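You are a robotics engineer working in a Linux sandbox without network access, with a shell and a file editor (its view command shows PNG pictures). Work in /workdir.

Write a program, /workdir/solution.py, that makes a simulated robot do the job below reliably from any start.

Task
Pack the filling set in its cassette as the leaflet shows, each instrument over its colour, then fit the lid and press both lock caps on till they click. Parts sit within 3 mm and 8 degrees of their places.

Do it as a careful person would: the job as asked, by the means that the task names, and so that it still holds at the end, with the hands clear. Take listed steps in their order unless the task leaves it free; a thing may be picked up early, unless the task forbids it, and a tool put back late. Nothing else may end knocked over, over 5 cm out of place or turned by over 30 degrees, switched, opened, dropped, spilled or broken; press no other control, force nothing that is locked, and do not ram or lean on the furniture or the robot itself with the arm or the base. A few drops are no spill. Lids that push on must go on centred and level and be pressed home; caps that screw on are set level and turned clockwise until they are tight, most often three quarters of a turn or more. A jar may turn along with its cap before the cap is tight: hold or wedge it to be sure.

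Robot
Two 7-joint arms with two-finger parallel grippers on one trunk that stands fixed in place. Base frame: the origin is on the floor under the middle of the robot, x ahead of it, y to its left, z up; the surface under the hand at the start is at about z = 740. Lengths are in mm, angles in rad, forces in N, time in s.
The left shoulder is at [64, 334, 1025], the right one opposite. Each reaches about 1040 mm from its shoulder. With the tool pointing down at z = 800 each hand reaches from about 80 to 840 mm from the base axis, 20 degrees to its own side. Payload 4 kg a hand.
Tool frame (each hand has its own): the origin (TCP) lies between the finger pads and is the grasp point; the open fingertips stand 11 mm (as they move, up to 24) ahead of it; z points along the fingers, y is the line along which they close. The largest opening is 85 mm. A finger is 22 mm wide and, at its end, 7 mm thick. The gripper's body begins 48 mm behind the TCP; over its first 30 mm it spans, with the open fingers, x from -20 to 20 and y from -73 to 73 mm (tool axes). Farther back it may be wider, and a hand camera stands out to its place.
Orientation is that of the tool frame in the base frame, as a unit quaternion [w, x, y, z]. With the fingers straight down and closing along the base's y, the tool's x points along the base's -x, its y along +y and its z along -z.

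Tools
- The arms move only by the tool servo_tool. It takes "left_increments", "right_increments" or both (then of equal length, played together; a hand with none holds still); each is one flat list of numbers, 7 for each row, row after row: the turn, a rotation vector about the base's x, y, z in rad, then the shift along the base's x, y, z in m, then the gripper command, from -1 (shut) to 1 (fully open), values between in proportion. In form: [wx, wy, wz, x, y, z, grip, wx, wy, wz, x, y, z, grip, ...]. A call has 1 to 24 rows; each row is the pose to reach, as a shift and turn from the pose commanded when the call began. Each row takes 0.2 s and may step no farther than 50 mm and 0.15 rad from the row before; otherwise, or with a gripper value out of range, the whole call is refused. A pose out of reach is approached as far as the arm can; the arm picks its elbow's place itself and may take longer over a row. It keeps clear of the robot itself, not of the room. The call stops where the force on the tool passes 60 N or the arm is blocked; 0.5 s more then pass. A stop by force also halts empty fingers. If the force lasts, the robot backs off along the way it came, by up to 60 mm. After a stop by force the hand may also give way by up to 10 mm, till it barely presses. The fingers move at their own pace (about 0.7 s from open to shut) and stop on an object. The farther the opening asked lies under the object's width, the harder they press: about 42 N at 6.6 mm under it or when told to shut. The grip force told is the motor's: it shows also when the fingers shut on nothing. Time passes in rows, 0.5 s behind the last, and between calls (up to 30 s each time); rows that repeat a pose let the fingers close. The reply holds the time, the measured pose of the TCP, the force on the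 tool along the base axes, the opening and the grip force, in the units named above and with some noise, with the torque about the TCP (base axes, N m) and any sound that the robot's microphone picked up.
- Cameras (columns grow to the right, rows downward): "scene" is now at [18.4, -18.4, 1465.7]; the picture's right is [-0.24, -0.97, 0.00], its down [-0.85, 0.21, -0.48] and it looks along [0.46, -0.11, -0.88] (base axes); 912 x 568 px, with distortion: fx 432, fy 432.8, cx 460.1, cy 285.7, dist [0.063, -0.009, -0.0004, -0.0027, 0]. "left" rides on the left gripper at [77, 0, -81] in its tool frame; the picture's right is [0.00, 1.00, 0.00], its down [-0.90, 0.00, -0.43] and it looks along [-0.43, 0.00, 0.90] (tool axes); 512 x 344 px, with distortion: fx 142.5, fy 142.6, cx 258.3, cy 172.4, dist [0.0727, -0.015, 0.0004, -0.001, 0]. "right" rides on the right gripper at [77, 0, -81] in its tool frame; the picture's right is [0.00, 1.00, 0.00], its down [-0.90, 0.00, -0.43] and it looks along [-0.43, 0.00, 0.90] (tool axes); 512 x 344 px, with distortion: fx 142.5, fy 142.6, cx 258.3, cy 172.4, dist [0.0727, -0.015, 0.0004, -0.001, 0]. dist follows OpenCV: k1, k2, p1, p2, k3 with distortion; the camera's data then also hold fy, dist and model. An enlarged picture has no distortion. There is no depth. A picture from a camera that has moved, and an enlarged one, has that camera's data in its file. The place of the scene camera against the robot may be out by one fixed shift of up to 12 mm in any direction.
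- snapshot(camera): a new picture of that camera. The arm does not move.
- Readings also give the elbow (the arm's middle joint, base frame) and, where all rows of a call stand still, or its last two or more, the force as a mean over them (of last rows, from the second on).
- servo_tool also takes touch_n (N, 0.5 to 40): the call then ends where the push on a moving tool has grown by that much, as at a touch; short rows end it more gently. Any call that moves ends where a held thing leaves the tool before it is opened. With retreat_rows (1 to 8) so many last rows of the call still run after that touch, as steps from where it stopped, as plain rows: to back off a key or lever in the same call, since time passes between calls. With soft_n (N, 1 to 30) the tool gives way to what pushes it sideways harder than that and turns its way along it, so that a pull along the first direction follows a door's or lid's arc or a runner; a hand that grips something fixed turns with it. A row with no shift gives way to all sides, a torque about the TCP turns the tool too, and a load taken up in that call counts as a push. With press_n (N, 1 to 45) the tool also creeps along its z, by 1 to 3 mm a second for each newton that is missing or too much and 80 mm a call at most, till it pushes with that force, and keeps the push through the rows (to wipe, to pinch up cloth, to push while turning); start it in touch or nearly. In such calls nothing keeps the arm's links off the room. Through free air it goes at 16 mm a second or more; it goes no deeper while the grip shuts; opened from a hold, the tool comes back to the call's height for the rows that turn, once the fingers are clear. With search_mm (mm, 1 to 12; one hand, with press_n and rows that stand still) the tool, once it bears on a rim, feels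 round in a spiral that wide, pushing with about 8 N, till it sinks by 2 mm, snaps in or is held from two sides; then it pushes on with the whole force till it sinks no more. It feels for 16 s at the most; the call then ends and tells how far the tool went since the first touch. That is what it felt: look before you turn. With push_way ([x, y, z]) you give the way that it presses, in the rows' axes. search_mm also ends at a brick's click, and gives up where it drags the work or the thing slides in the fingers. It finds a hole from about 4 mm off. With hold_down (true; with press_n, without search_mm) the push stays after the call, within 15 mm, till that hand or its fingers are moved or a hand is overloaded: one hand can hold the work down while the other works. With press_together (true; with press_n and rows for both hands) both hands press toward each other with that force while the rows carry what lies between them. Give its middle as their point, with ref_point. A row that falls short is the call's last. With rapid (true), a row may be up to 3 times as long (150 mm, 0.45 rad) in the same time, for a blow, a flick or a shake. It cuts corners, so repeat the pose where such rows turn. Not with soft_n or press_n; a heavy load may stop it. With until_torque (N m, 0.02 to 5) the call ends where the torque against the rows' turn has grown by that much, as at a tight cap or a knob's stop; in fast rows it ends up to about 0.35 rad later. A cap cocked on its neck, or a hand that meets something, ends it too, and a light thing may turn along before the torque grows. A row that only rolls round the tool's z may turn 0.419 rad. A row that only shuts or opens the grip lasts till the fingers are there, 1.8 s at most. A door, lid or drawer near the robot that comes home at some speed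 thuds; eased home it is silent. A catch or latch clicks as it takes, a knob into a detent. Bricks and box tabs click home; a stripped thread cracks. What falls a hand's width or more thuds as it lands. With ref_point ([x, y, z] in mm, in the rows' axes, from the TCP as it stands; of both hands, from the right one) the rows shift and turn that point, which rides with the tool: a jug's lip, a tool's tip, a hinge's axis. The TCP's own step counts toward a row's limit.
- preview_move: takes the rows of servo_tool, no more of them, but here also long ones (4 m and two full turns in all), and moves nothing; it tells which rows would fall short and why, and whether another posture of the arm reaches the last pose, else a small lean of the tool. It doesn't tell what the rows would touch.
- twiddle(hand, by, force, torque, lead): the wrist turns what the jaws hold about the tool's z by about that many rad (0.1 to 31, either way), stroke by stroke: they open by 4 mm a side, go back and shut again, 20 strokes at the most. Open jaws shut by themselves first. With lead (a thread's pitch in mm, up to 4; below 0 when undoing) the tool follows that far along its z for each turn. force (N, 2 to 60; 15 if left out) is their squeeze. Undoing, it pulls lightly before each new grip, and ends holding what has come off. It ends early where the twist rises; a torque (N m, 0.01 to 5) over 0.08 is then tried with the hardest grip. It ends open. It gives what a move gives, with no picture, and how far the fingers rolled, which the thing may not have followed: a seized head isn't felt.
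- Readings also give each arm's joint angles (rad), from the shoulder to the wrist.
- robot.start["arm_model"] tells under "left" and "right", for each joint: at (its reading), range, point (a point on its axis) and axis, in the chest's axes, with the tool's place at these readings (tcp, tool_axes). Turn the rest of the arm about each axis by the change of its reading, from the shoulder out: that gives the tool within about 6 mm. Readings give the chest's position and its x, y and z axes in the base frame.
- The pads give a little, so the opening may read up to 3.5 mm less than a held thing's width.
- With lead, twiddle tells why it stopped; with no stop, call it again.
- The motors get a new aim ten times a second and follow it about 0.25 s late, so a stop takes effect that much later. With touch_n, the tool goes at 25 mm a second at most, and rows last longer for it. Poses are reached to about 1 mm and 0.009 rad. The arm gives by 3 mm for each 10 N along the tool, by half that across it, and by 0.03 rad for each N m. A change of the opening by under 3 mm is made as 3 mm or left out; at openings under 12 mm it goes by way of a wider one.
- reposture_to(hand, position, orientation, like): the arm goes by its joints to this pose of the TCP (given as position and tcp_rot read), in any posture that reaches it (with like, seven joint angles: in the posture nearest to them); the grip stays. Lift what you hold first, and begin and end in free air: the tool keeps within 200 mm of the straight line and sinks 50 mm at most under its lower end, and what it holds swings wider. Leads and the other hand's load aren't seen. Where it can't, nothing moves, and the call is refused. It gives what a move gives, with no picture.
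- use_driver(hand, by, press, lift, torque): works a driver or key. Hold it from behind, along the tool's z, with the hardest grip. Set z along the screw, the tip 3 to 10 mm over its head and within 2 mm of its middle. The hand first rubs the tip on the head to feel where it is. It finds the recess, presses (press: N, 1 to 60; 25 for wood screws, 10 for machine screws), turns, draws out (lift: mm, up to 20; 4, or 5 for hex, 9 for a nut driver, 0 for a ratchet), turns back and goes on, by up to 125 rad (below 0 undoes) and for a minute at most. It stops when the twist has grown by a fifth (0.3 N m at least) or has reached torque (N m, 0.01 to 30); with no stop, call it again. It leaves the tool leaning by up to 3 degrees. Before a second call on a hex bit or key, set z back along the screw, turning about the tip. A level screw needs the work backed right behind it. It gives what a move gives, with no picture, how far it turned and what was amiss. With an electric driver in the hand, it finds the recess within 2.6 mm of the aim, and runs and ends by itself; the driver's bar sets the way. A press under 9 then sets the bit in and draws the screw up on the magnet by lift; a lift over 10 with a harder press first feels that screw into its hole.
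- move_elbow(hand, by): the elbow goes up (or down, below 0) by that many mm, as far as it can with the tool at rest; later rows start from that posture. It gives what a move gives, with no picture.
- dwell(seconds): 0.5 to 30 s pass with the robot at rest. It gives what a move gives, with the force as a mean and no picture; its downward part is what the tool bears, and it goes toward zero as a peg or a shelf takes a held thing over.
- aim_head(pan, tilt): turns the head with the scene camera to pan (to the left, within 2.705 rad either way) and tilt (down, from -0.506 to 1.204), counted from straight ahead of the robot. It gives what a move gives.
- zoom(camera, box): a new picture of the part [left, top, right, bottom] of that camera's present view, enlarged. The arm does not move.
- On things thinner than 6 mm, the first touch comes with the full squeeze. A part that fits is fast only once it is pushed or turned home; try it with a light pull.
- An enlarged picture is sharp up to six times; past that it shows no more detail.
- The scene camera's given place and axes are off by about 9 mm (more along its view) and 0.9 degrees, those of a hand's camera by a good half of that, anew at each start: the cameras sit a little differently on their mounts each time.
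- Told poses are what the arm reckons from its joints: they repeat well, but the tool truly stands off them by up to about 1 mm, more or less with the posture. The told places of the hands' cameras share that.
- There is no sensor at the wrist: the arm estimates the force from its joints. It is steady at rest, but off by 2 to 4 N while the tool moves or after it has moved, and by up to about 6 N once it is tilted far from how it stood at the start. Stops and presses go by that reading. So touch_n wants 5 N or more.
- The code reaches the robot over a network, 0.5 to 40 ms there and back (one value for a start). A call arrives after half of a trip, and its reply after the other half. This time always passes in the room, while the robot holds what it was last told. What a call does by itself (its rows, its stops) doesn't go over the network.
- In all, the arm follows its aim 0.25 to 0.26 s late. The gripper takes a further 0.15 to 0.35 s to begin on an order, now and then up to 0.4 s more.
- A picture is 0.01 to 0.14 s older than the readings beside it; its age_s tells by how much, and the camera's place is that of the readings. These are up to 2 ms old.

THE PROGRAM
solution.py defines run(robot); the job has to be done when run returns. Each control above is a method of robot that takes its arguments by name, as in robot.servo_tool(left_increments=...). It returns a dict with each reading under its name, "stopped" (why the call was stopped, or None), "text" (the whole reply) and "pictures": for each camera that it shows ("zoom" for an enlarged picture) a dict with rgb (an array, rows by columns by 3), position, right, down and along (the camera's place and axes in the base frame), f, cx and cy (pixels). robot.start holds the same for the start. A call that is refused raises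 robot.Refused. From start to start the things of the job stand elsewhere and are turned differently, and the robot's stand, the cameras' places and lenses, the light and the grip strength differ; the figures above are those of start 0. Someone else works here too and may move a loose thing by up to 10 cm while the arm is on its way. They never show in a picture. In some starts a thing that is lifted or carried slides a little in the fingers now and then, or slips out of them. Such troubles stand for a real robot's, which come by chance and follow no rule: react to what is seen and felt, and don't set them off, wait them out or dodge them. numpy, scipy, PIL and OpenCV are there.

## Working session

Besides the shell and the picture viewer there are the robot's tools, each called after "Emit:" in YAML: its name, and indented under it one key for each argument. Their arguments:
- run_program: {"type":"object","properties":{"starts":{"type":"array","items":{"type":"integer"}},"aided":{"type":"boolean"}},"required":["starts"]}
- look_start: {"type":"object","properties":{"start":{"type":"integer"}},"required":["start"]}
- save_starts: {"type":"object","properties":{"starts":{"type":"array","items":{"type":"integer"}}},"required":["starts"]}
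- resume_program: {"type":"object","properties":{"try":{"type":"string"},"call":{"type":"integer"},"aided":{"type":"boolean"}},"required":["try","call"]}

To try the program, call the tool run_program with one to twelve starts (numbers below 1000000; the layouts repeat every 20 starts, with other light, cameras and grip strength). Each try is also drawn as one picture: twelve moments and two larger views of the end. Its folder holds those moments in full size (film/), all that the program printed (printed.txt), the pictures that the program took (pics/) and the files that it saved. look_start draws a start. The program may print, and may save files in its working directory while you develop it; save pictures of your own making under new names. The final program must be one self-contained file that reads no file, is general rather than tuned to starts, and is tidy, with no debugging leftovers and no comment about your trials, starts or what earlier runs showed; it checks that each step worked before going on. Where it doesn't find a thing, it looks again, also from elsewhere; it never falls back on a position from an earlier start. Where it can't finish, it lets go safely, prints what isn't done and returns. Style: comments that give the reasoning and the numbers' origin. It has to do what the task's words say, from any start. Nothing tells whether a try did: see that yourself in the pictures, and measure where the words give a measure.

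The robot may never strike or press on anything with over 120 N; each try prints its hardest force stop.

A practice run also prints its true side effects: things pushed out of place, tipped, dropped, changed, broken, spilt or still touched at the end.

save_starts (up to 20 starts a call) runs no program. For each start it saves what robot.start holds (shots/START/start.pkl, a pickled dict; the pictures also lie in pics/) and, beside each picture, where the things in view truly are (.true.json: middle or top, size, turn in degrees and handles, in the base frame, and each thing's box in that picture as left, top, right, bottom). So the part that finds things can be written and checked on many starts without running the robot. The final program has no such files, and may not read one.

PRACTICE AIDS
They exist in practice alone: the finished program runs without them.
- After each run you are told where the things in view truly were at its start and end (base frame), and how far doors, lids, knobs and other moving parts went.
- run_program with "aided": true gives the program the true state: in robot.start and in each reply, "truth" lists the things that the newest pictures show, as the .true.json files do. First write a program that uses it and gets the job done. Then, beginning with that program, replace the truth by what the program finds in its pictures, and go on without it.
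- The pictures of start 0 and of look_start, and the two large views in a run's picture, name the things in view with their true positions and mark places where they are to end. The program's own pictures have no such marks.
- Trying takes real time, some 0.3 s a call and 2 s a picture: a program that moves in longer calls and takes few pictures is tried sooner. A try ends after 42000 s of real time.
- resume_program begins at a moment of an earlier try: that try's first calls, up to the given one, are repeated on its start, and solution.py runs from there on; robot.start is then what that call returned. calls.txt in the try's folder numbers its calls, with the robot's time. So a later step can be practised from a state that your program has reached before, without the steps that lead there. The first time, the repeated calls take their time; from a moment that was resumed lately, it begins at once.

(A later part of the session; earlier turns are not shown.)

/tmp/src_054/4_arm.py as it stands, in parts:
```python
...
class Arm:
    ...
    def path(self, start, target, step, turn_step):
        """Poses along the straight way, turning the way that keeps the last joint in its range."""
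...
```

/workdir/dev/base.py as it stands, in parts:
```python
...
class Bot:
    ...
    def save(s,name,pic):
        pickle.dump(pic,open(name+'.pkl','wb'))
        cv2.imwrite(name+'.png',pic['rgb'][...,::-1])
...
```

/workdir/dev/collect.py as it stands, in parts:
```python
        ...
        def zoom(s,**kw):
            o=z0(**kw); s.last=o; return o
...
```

View /workdir/runs/054_start268/film.png

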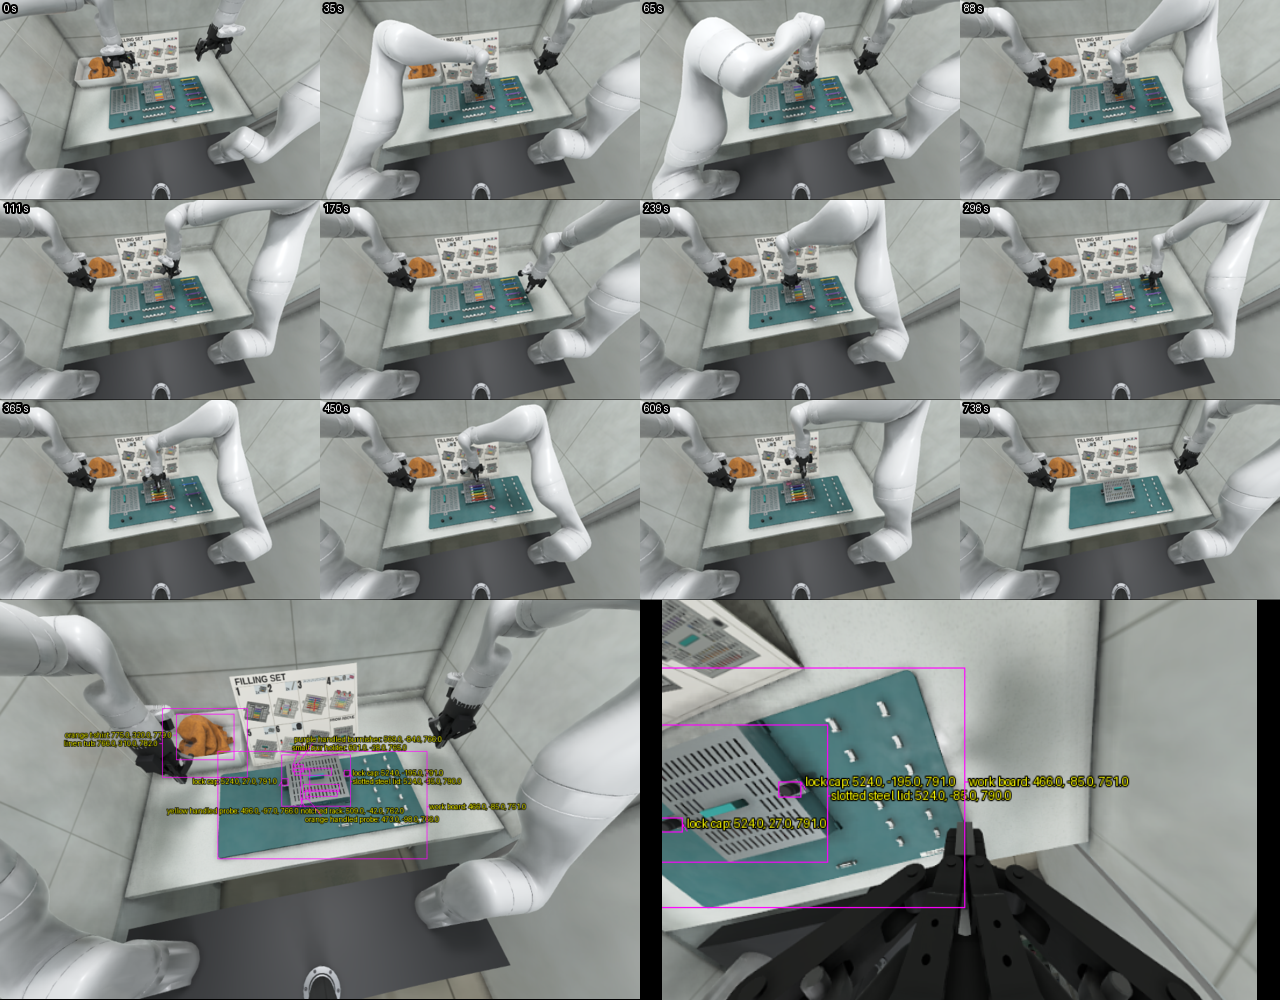

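View /workdir/runs/054_start269/film.png

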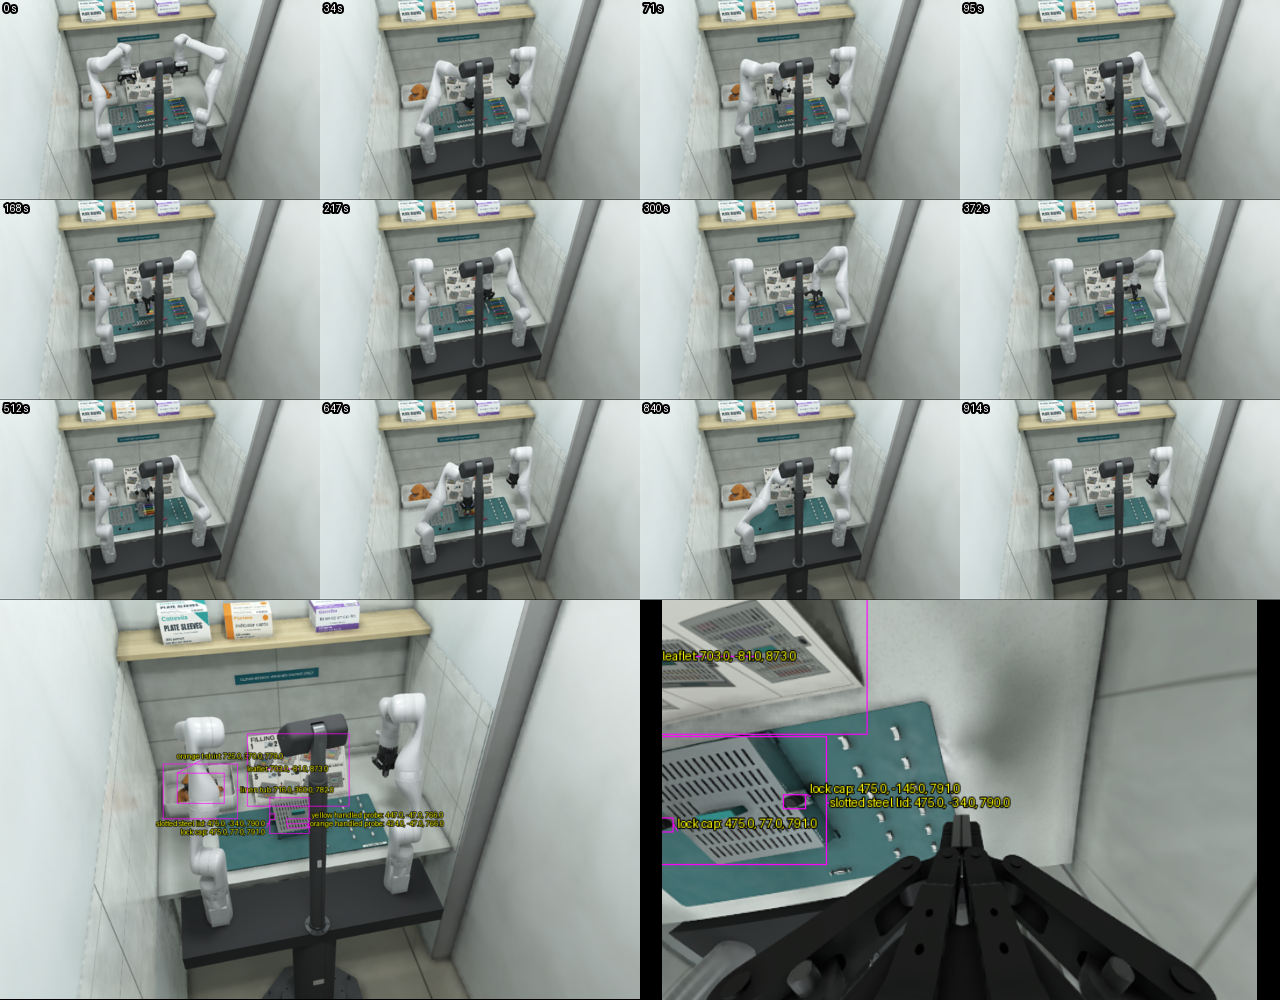

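```bash
cd /workdir && for s in 267 268 269 270 271 272 273 274 275 276; do echo "== $s: $(cat runs/054_start$s/printed.txt | tr '\n' '|')"; awk '{$1="";$2="";$3="";print}' runs/054_start$s/calls.txt | cut -c1-110 | sed 's/[0-9.-]\+/N/g' | sort | uniq -c | sort -rn | head -12; done; sed -n '/^class Job/,$p' solution.py
```

```text
== 267: The set is packed and locked.|
    481    servo_tool
     81    zoom
     14    preview_move
      2    reposture_to
      2    move_elbow
== 268: The set is packed and locked.|
    494    servo_tool
     88    zoom
     15    preview_move
      2    reposture_to
      2    move_elbow
== 269: The set is packed and locked.|
    655    servo_tool
     95    zoom
     18    preview_move
      3    move_elbow
      2    reposture_to
== 270: The set is packed and locked.|
    517    servo_tool
     83    zoom
     16    preview_move
      4    move_elbow
      2    reposture_to
== 271: The set is packed and locked.|
    495    servo_tool
     75    zoom
     14    preview_move
      2    reposture_to
      2    move_elbow
== 272: The set is packed and locked.|
    424    servo_tool
     75    zoom
     14    preview_move
      2    reposture_to
      2    move_elbow
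== 273: The set is packed and locked.|
    490    servo_tool
     85    zoom
     16    preview_move
      2    reposture_to
      2    move_elbow
== 274: The set is packed and locked.|
    581    servo_tool
     81    zoom
     16    preview_move
      2    reposture_to
      2    move_elbow
== 275: The set is packed and locked.|
    473    servo_tool
     78    zoom
     15    preview_move
      2    reposture_to
      1    move_elbow
== 276: The set is packed and locked.|
    466    servo_tool
     81    zoom
     15    preview_move
      3    move_elbow
      2    reposture_to
class Job:
    def __init__(self, robot):
        self.arms = [Arm(robot, side) for side in ("left", "right")]
        self.arm = None  # the one that is at work; the other is parked
        self.contents, self.lid, self.caps = filling_set()
        self.parts = [*self.contents, self.lid, *self.caps]
        self.fixtures = [(FURNITURE, SAME), (CASSETTE, SAME), (RIMS, SAME)]
        self.begun = False  # till then nothing can lie in the cassette

    def others(self, part):
        known = [other for other in self.parts if other is not part and other.pose is not None]
        return self.fixtures + [(other.shape, other.pose) for other in known]

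    def use(self, arm):
        if self.arm not in (None, arm):
            self.arm.park()
        self.arm = arm
        return arm

    # ------------------------------------------------------------ getting to know the bench

    def find_frame(self):
        """Find the cassette roughly: the hands start high enough to see the whole table."""
        guess = shift(560, 0, 740 - TABLE)  # the middle of the arms' reach, and the table's told height
        for step in (0, 1, -1):
            for arm in self.arms:
                if step:
                    arm.travel(arm.within_reach(arm.over([500 + 80 * step, arm.outward * 200], 1000, 180)))
                seen = find_cassette(arm.look(guess[:3, 3], 200), guess, 300, 20)
                if seen is not None:
                    for each in self.arms:
                        each.adopt(shift(seen[:3, 3]) @ turn(Z, yaw(seen)))
                        each.unwind()
                        each.park()
                    return
        raise Unfinished("the cassette is not to be seen")

    def calibrate(self, arm):
        """Feel the height of the empty cassette's floor, then view the cassette from several sides."""
        floor = shift(-40, 0, FLOOR + fingertip(0)) @ turn(Z, arm.easy_heading(DOWN)) @ DOWN
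        arm.travel(lifted(floor), 0)
        arm.move(shift(0, 0, 24) @ floor)
        arm.adopt(shift(0, 0, arm.feel_down(floor, 24)))
        arm.move(lifted(arm.aim))
        views = []
        for height in (130, 170):
            # Turning on one spot would not tell a twist of the camera from a twist of the cassette.
            for twist, x, y, rise in ((-110, -50, 50, 0), (-35, 30, -50, 40), (35, 30, 50, 0), (110, -50, -50, 40)):
                arm.travel(arm.within_reach(arm.over([x, y], height + rise, arm.easy_heading(DOWN) + twist)))
                views.append(arm.look([0, 0, 0], 100))
            result = calibrate(views)
            if result:
                arm.mount, arm.cast = result[0], colour_cast(views)
                return arm.adopt(result[1])
        raise Unfinished(f"the {arm.side} hand's camera can't make out the cassette")

    def inspect(self, point, span=None):
        """Two views of a place, wide ones or of that span round it.

        They lie apart on a slant, which gives depth to edges of any direction.
        """
        near = self.arms[int(point[1] < 0)]
        arm = self.use(near if self.arm is None or abs(point[1]) > 60 else self.arm)
        height = 200 if span is None else 80 + span
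        about = 180 + arm.outward * (90 if abs(point[1]) > 280 else -90)  # near a wall the wrist keeps inward
        middle = arm.within_reach(arm.over(point, height, about), 45)
        area = box((-200, 190), (-130, 130), [0]) if span is None else box((-span, span), (-span, span), [0])
        views = []
        for step in (-0.15 * height, 0.15 * height):
            arm.travel(shift(step, step * arm.outward, 0) @ middle)
            views.append(arm.look(point + area))
        return views

    def close_up(self, part, pose):
        return self.inspect(part.middle(pose), part.shape.radius + 25)

    def surfaces(self, places):
        """These places, sorted by the heights at which a part may lie there."""
        board = np.all((places > BOARD[0]) & (places < BOARD[1]), axis=1)
        cassette = over_cassette(places)
        tops = [RIM + 3] if self.lid.packed else [FLOOR, 7, 20]  # the lid, or the floor, rims and instruments
        return ([(0, places[board & ~cassette]), (TABLE, places[~board])]
                + [(top, places[cassette]) for top in tops if self.begun])

    def candidates(self, part, point, views):
        places = grid(BENCH[:, 0], np.clip([point[1] - 170, point[1] + 170], *BENCH[:, 1]))
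        return spot(part, views, self.others(part), self.surfaces(places))

    def scrutinised(self, part, doubtful):
        """The best fit near a doubtful pose, in pictures from close by."""
        x, y, _ = part.middle(doubtful)
        surfaces = self.surfaces(grid((x - 25, x + 25), (y - 25, y + 25)))
        views = self.close_up(part, doubtful)
        return best_of(spot(replace(part, pose=doubtful), views, self.others(part), surfaces))

    def find(self, part, seen=()):
        """Look for a part in views that were taken before, then where it was last, then all over the bench."""
        last = part.middle(part.seat if part.pose is None else part.pose) * [1, 1, 0]
        tour = [last, *sorted(STATIONS, key=lambda station: np.linalg.norm(station - last))]
        best = Fit(FAIR, None)
        for point, views in itertools.chain(seen, ((point, self.inspect(point)) for point in tour)):
            for fit, doubt in zip(self.candidates(part, point, views), DOUBTS):
                if best.agreement < GOOD and fit.agreement > best.agreement - doubt:
                    best = best_of([best, fit if fit.agreement > GOOD else self.scrutinised(part, fit.pose)])
            if best.agreement >= GOOD:
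                break
        if best.pose is None:
            raise Unfinished(f"the {part.name} is not to be seen")
        part.pose = part.levelled(best.pose)

    def survey(self):
        """Calibrate both cameras and find every part.

        The unmistakable ones come first, so that their edges can't be taken for the others.
        """
        self.find_frame()
        seen = []
        for arm, points in zip(self.arms, (STATIONS[:2], STATIONS[2:])):
            self.calibrate(self.use(arm))
            seen += [(point, self.inspect(point)) for point in points]
        order = sorted(self.parts, key=lambda part: (part.colour == "grey", -part.shape.radius))
        for part in order:
            fit = best_of(fit for point, views in seen for fit in self.candidates(part, point, views))
            if fit.agreement > GOOD:
                part.pose = part.levelled(fit.pose)
                if part.stand:
                    part.home = part.pose
                    self.fixtures.append((part.stand, part.home))
        for part in order:
            if part.pose is None:
                self.find(part, seen[::-1])
        self.begun = True

    # ------------------------------------------------------------ handling a part

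    def choose(self, part):
        """The best plan that the robot says it can carry out, if there is one."""
        extra = [0.7 * (arm is not self.arm) for arm in self.arms]  # change hands only for a clear gain
        for plan in itertools.islice(plans(part, self.arms, extra, self.others(part)), 30):
            source, target = plan.source @ plan.hold.tool, plan.target @ plan.hold.tool
            if self.use(plan.arm).can_reach([lifted(backed(source)), source, lifted(target, part, plan.target),
                                             target, lifted(backed(target))]):
                return plan
        return None

    def reconsider(self, part):
        """No hold fits the part. A closer look may show that it doesn't lie as it was thought to."""
        before, closer = part.pose, self.scrutinised(part, part.pose)
        if closer.agreement > FAIR:
            part.pose = part.levelled(closer.pose)
        else:
            self.find(part)
        off, turned = part.apart(part.pose, before)
        if off < 1.5 and turned < 5 and not self.seated(part):
            raise Unfinished(f"the {part.name} can't be gripped where it lies")

    def sight(self, part, pose):
        """The part as it shows from where the arm stands, if it is near that pose."""
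        span = max(6, part.shape.radius / 2.5)  # a long part also fits fairly well when slid along itself
        fit = follow(part.shape, pose, self.arm.look(apply(pose, part.shape.corners), 12), self.others(part), span)
        return part.unspun(fit.pose, pose) if fit.agreement > FAIR else None

    def holding(self, hold):
        """The pads give by up to 3.5 mm. An opening wider than the part means that something else is caught too."""
        return -min(4, hold.width / 2) < self.arm.opening - hold.width < 1.5

    def let_go(self, opening):
        self.arm.grip(opening)
        self.arm.move(backed(self.arm.aim), step=15)
        self.arm.move(lifted(self.arm.aim))

    def take(self, part, plan):
        """Grip the part if two looks on the way down show it lying still; returns its pose, or else None."""
        arm, hold, pose = self.arm, plan.hold, plan.source
        roomy = clearance(gripper(hold.width + MARGIN), pose @ hold.tool, self.others(part) + [(part.shape, pose)]) > 1
        opening = hold.width + (MARGIN if roomy else RELEASE)
        arrived = arm.travel(lifted(backed(pose @ hold.tool)), opening)
        for tolerance in (6, 2.5):  # how far a look may differ from the one before, if nothing has moved
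            pose, before = self.sight(part, pose) if arrived else None, pose
            if pose is None or part.apart(pose, before)[0] > tolerance:
                arm.move(lifted(arm.aim))
                return None
            tool = pose @ hold.tool
            arrived = arm.move(backed(tool) if tolerance == 6 else tool, step=10, touch_n=10)
        if arrived:
            arm.grip(0)
            slide = way_out(part, pose, self.others(part))
            if self.holding(hold) and (slide is SAME or arm.move(slide @ tool, step=5, touch_n=10)):
                return slide @ pose
        self.let_go(opening)
        return None

    def refit(self, part, hold, target):
        """Measure the cassette and the held part in one picture; returns the hold as it truly is, or else None.

        The cassette has some play, the arm's error varies with its posture, and the board may have been moved.
        """
        shape, pose = (LID, self.lid.seat) if self.lid.packed else (CASSETTE, SAME)
        held = self.arm.pose @ inverse(hold.tool)
        view = self.arm.look(np.vstack([box((-95, 95), (-95, 95), [pose[2, 3]]), apply(held, part.shape.corners)]), 5)
        hold = as_held(part, hold, view)
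        if part is self.lid:  # it hides the cassette
            return hold
        others = [(other.shape, other.pose) for other in self.parts if other.packed and other.shape is not shape]
        for span, arms in ((4, [self.arm]), (100, self.arms)):
            fit = follow(shape, pose, view, others + [(part.shape, held)], span)
            if fit.agreement > GOOD:
                for arm in arms:
                    arm.adopt(fit.pose @ inverse(pose))
                return hold if self.arm.move(lifted(target @ hold.tool, part, target)) else None
        return None

    def lower(self, part, hold, target):
        """Carry the part to a pose and feel it into place; tells whether it is down."""
        arm = self.arm
        arm.move(lifted(arm.aim, part, arm.aim @ inverse(hold.tool)), step=20)
        if not (self.holding(hold) and arm.travel(lifted(target @ hold.tool, part, target))):
            return False
        if part.apart(target, part.seat)[0] > 1:
            return self.set_down(hold, target, np.inf)  # anywhere else, it is down where it touches
        hold = self.refit(part, hold, target)
        if hold is None:
            return False
        return self.slot_in(hold, target) if part.shape is CARD else self.set_down(hold, target, part.leeway)

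    def set_down(self, hold, target, leeway):
        """Feel for the place where the part goes down to within that leeway, and ease the push there."""
        arm = self.arm
        for along, across in NUDGES:
            tool = target @ shift(along, across, 0) @ hold.tool
            arm.move(shift(0, 0, 14) @ tool, step=10, touch_n=10)  # just above the pins, teeth and rims
            if not self.holding(hold):
                return False
            height = arm.feel_down(tool, 4)
            if height < leeway:
                arm.move(shift(0, 0, height - 0.3) @ tool)
                return True
            arm.move(shift(0, 0, max(height + 4, 14)) @ tool)
        return False

    def slot_in(self, hold, target):
        """Feel the card in between its rails and end posts, which are 8 high and leave it 0.4 mm all round.

        Tilted, its lower corner finds the gap between the rails while both ends are clear of the posts.
        Then that corner is pushed against its post, and the other end swings down just inside the other.
        """
        arm, tilted = self.arm, shift(0, 0, 6.8) @ turn(Y, -7) @ hold.tool
        # It's tried in steps of half the play: first every other place, then those in between.
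        for across in (0, 0.6, -0.6, 1.2, -1.2, 1.8, -1.8, 0.3, -0.3, 0.9, -0.9, 1.5, -1.5, 2.2, -2.2):
            arm.move(target @ shift(4, across, 6) @ tilted, step=10, touch_n=10)
            if not self.holding(hold):
                return False
            if arm.feel_down(target @ shift(4, across, 0) @ tilted, 0, 1.5) > 1.5:  # on a rail it stands 3 higher
                continue
            for along in (-1.2, -3):
                arm.move(target @ shift(along, across, 0) @ tilted, step=2)
                if arm.feel_down(target @ shift(along, across, 0) @ hold.tool, 0) < 4:
                    arm.move(target @ shift(along + 1.2, across, 0) @ hold.tool)
                    return True
            arm.move(shift(0, 0, 8) @ arm.aim)
        return False

    def seated(self, part):
        """Within two thirds of the 3 mm and 8 degrees allowed."""
        off, turned = part.apart(part.pose, part.seat)
        return off < 2 and turned < 5.5

    def pack(self, part):
        """Move the part till it is seen in its seat. After any mishap it is looked for afresh."""
        sure = True
        for _ in range(10):
            if not sure:
                self.find(part)
            if self.seated(part):
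                part.packed = True
                return
            plan, sure = self.choose(part), True
            if plan is None:
                self.reconsider(part)
                continue
            # If this hold fails, another one is to be favoured next time.
            part.holds = [hold._replace(penalty=hold.penalty + 2 * (hold is plan.hold)) for hold in part.holds]
            source, sure = self.take(part, plan), False
            if source is None:
                continue
            down = self.lower(part, plan.hold, plan.target)
            if not down and self.holding(plan.hold):
                self.lower(part, plan.hold, source)  # back, for a fresh grip
            part.pose = self.arm.pose @ inverse(plan.hold.tool)
            self.let_go(plan.hold.width + RELEASE)
            seen = self.sight(part, plan.target) if down else None
            if seen is not None:
                part.pose, sure = part.levelled(seen), True
        raise Unfinished(f"the {part.name} won't go into its place")

    def check_contents(self):
        """Before the lid hides them: are all parts still where they were put? A doubt gets a closer look."""
        def in_place(part, views):
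            fit = refine(part.shape, part.seat, views, self.others(part), slack=3)
            return fit.agreement > FAIR and part.apart(fit.pose, part.seat)[0] < 2.5

        wide = self.inspect(np.zeros(3))
        for part in self.contents:
            if not (in_place(part, wide) or in_place(part, self.close_up(part, part.seat))):
                part.packed = False
                self.find(part)
                self.pack(part)

    def press(self, cap):
        """Press a cap home with the shut fingertips: in their grip it would slide before it clicks."""
        top = cap.seat @ shift(0, 0, CAP.corners[:, 2].max() + fingertip(0))
        arm = self.use(self.arms[int(top[1, 3] < 0)])
        tool = top @ turn(Z, arm.easy_heading(top @ DOWN)) @ DOWN
        arm.travel(lifted(tool), 0)
        arm.move(shift(0, 0, 8) @ tool)
        arm.feel_down(tool, 6)
        for _ in range(25):  # stretched out, the arm gives by as much as 8 mm for 10 N
            reply = arm.play([shift(0, 0, -2) @ arm.aim])
            clicked = "snap" in reply["text"] or "click" in reply["text"]
            firm = reply["stopped"] or reply[arm.side + "_wrist_force"][2] > 50  # no push fit needs over 45 N
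            if clicked or firm:
                break
        arm.move(shift(0, 0, 4) @ tool, step=5)
        # A cap that stays silent under the full force may have been home already: then it is felt 2 mm down.
        home = clicked or (firm and abs(arm.feel_down(tool, 6) + 2.2) < 0.6)
        arm.move(lifted(tool))
        return home

    def lock(self, cap):
        for _ in range(3):
            self.pack(cap)
            cap.packed = self.press(cap)
            if cap.packed:
                return
            self.find(cap)
        raise Unfinished("a lock cap won't click")

    def work(self):
        """The leaflet's steps in their order."""
        self.survey()
        for part in self.contents:
            self.pack(part)
        self.check_contents()
        self.pack(self.lid)
        for cap in self.caps:
            self.lock(cap)

    def withdraw(self):
        """Set down whatever the fingers still hold, and take the hand out of the way."""
        arm = self.arm
        if arm.asked == 0 and arm.opening > 1:
            arm.feel_down(arm.aim, arm.aim[2, 3])
            self.let_go(arm.opening + RELEASE)
        arm.move(lifted(arm.aim))
        arm.park()


def run(robot):
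    job = Job(robot)
    try:
        job.work()
    except (Unfinished, robot.Refused) as trouble:
        print("Stopped:", trouble)
    if job.arm:
        job.withdraw()
    missing = [part.name for part in job.parts if not part.packed]
    print("Not done: " + ", ".join(missing) if missing else "The set is packed and locked.")
```

```bash
cd /workdir && python3 - <<'E'
import glob,os,json
from PIL import Image, ImageDraw
for s in (268,269):
    fs=sorted(glob.glob(f'runs/054_start{s}/pics/*.png'))
    fs=fs[-42:] if s==268 else fs[-63:]
    W,H=228,160
    cols=7
    rows=(len(fs)+cols-1)//cols
    im=Image.new('RGB',(W*cols,H*rows))
    d=ImageDraw.Draw(im)
    for i,f in enumerate(fs):
        p=Image.open(f).convert('RGB'); p.thumbnail((W,H))
        im.paste(p,((i%cols)*W,(i//cols)*H))
        d.text(((i%cols)*W+2,(i//cols)*H+2),os.path.basename(f)[:3],fill=(255,255,0))
    im.save(f'/tmp/sheet_{s}.png')
E
```

```text
(no output)
```

View /tmp/sheet_268.png

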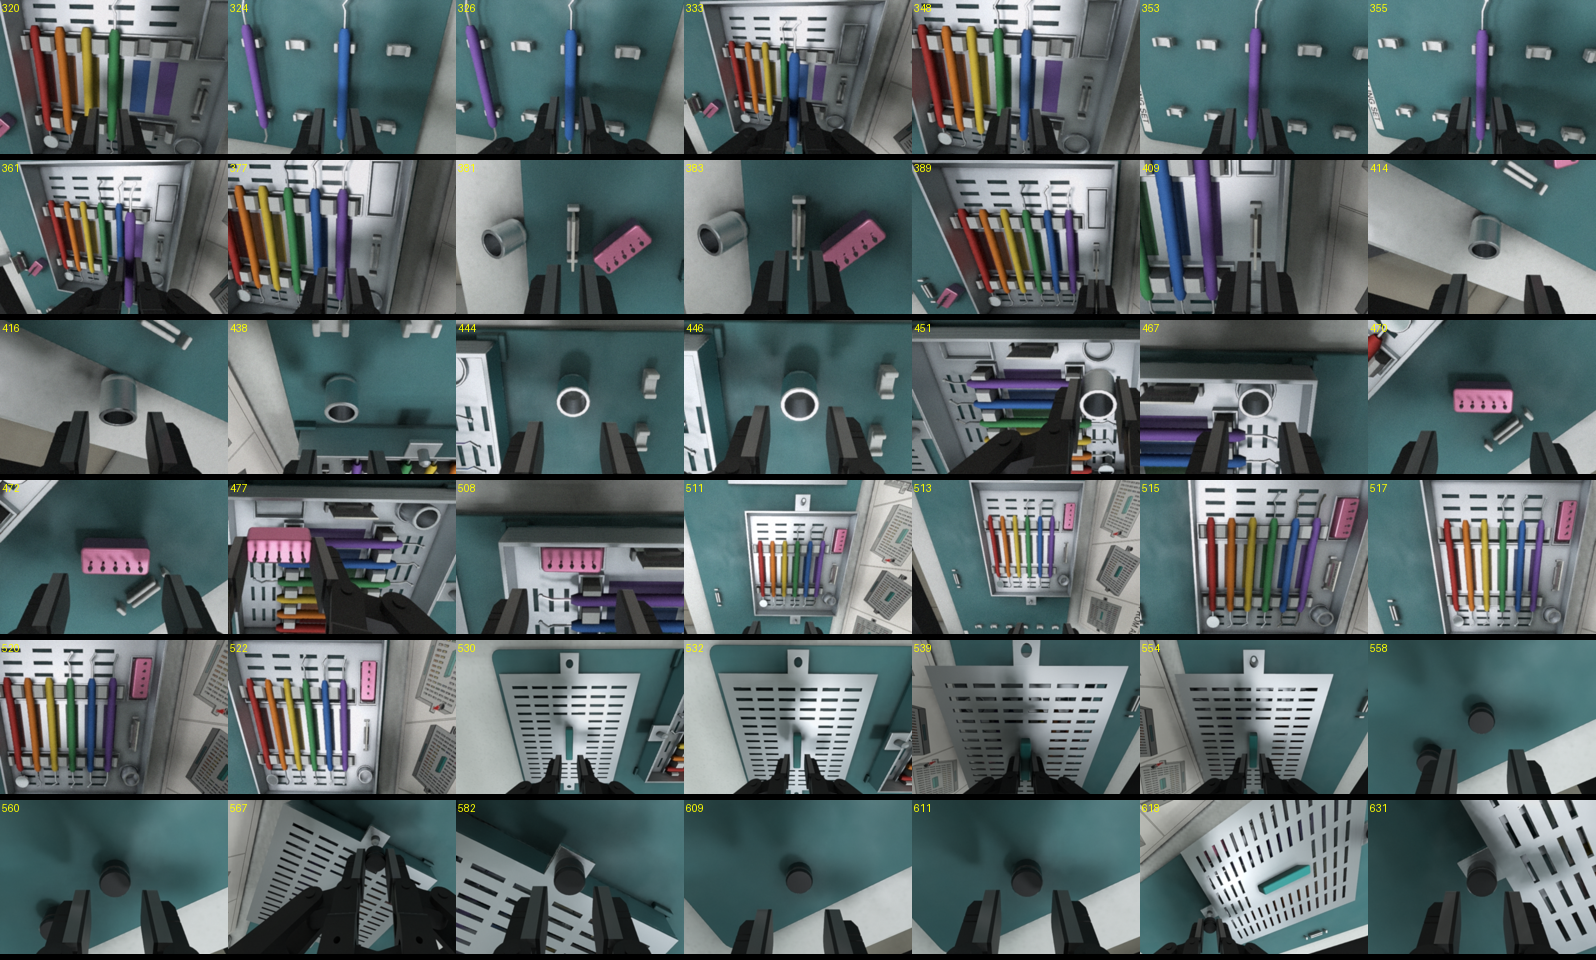

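View /tmp/sheet_269.png

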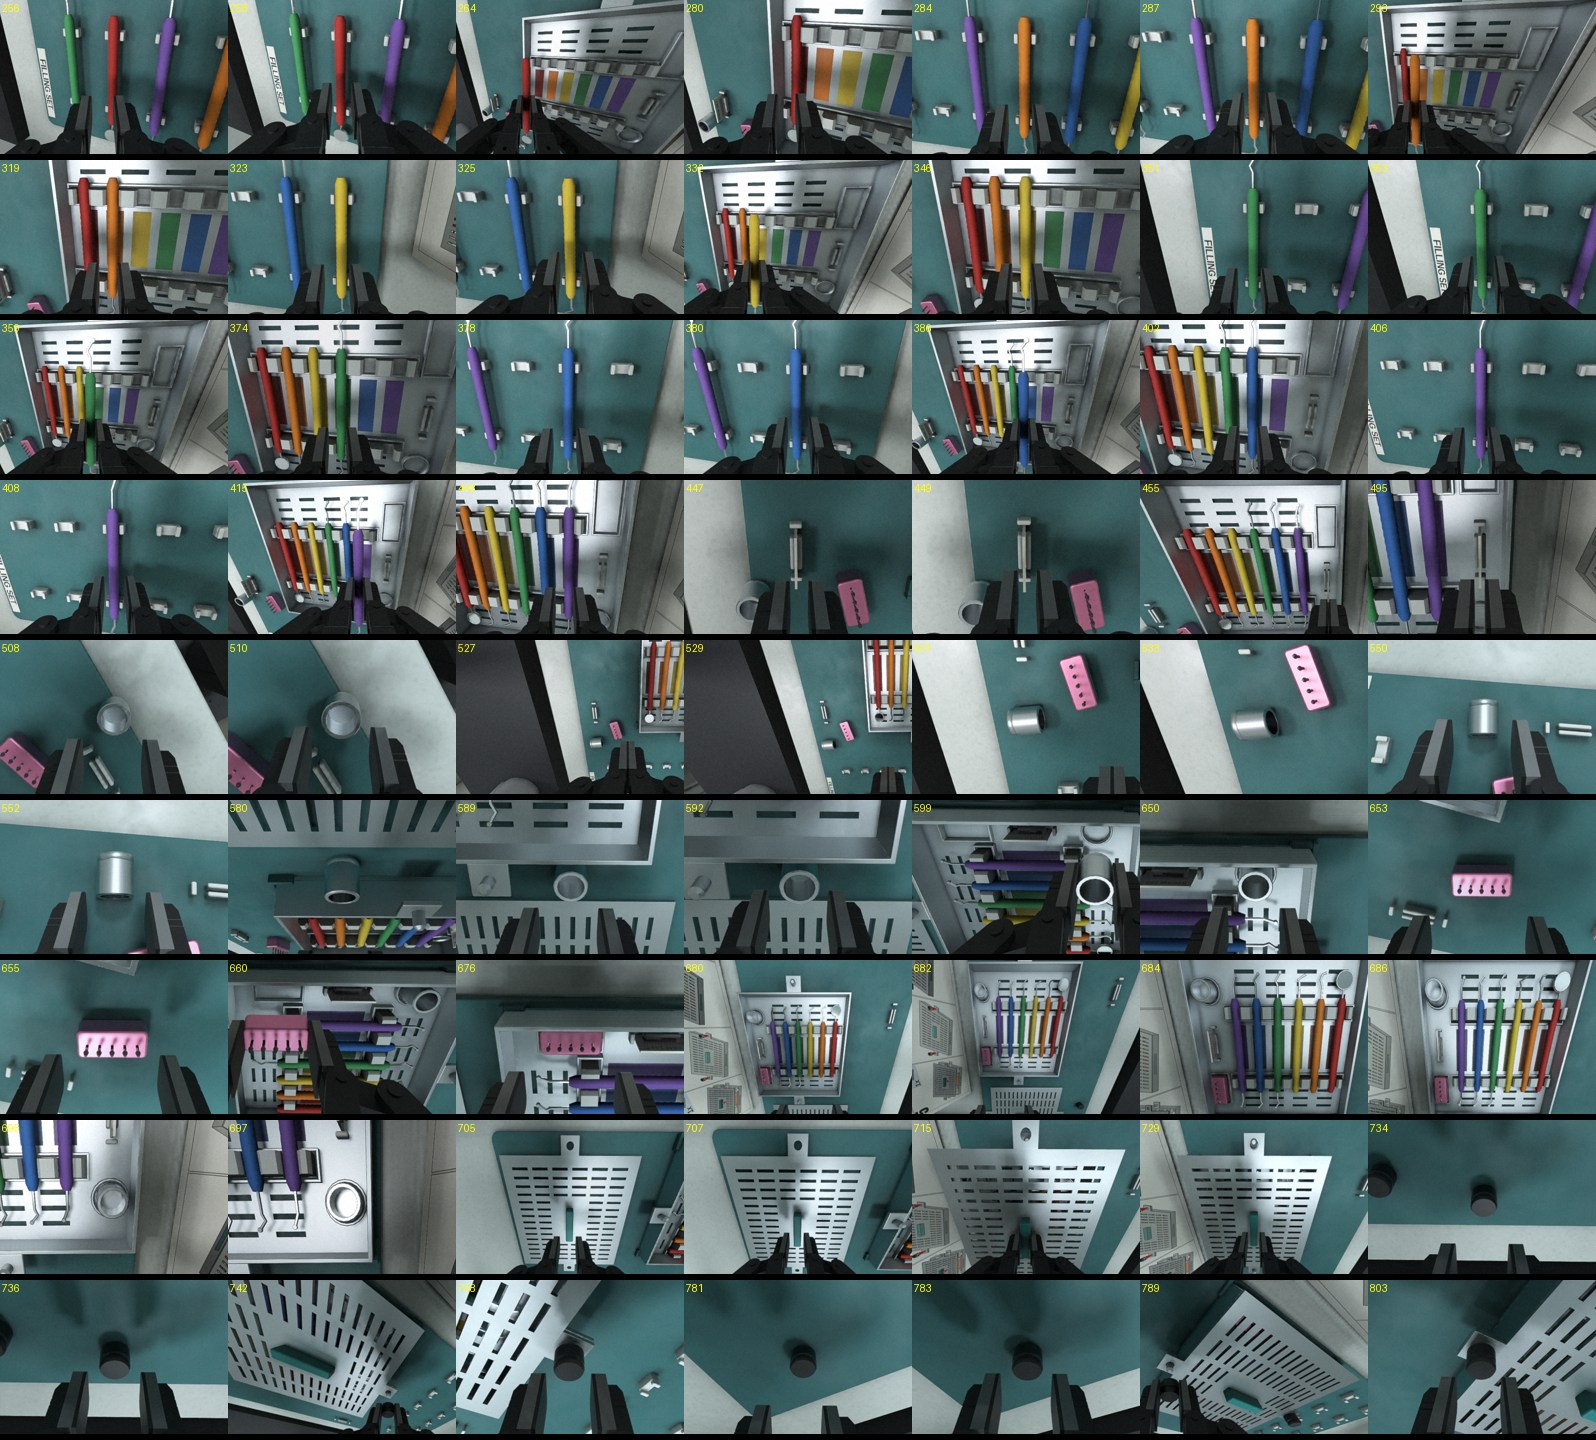

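```bash
cd /workdir && python3 - <<'E'
import glob,os,json
from PIL import Image, ImageDraw
sel=[(268,'467'),(268,'520'),(268,'522'),(269,'650'),(269,'695'),(269,'697')]
W,H=520,350
im=Image.new('RGB',(W*3,H*2)); d=ImageDraw.Draw(im)
for i,(s,n) in enumerate(sel):
    g=glob.glob(f'runs/054_start{s}/pics/{n}_*.png')
    if not g: print('none',s,n); continue
    p=Image.open(g[0]).convert('RGB').resize((W,H)); im.paste(p,((i%3)*W,(i//3)*H)); d.text(((i%3)*W+3,(i//3)*H+3),f'{s} {n}',fill=(255,255,0))
im.save('/tmp/pots.png')
for s in (267,268,269,270,271,272,273,274,275,276):
    fs=sorted(glob.glob(f'runs/054_start{s}/pics/*zoom.png'))[24:]
    W,H=160,108; cols=10
    rows=(len(fs)+cols-1)//cols
    im=Image.new('RGB',(W*cols,H*rows)); d=ImageDraw.Draw(im)
    for i,f in enumerate(fs):
        p=Image.open(f).convert('RGB').resize((W,H))
        im.paste(p,((i%cols)*W,(i//cols)*H))
        d.text(((i%cols)*W+2,(i//cols)*H+2),f'{s}:'+os.path.basename(f)[:3],fill=(255,255,0))
    im.save(f'/tmp/all_{s}.png')
for name,ss in (('a',(267,270)),('b',(271,272)),('c',(273,274)),('d',(275,276)),('e',(268,269))):
    ps=[Image.open(f'/tmp/all_{s}.png') for s in ss]
    im=Image.new('RGB',(1600,sum(p.height+10 for p in ps)),(255,255,255)); y=0
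    for p in ps: im.paste(p,(0,y)); y+=p.height+10
    im.save(f'/tmp/pair_{name}.png')
E
sed -n 495,512p runs/054_start269/calls.txt
```

```text
495 617.5 s servo_tool
496 618.5 s servo_tool
497 618.6 s preview_move
498 620.4 s servo_tool
499 621.5 s servo_tool
500 622.6 s servo_tool
501 623.7 s servo_tool
502 624.8 s servo_tool
503 625.9 s servo_tool
504 627.0 s servo_tool
505 628.1 s servo_tool
506 629.8 s servo_tool
507 629.9 s zoom
508 632.5 s servo_tool
509 632.5 s zoom
510 634.7 s servo_tool
511 636.0 s servo_tool
512 637.5 s servo_tool
```

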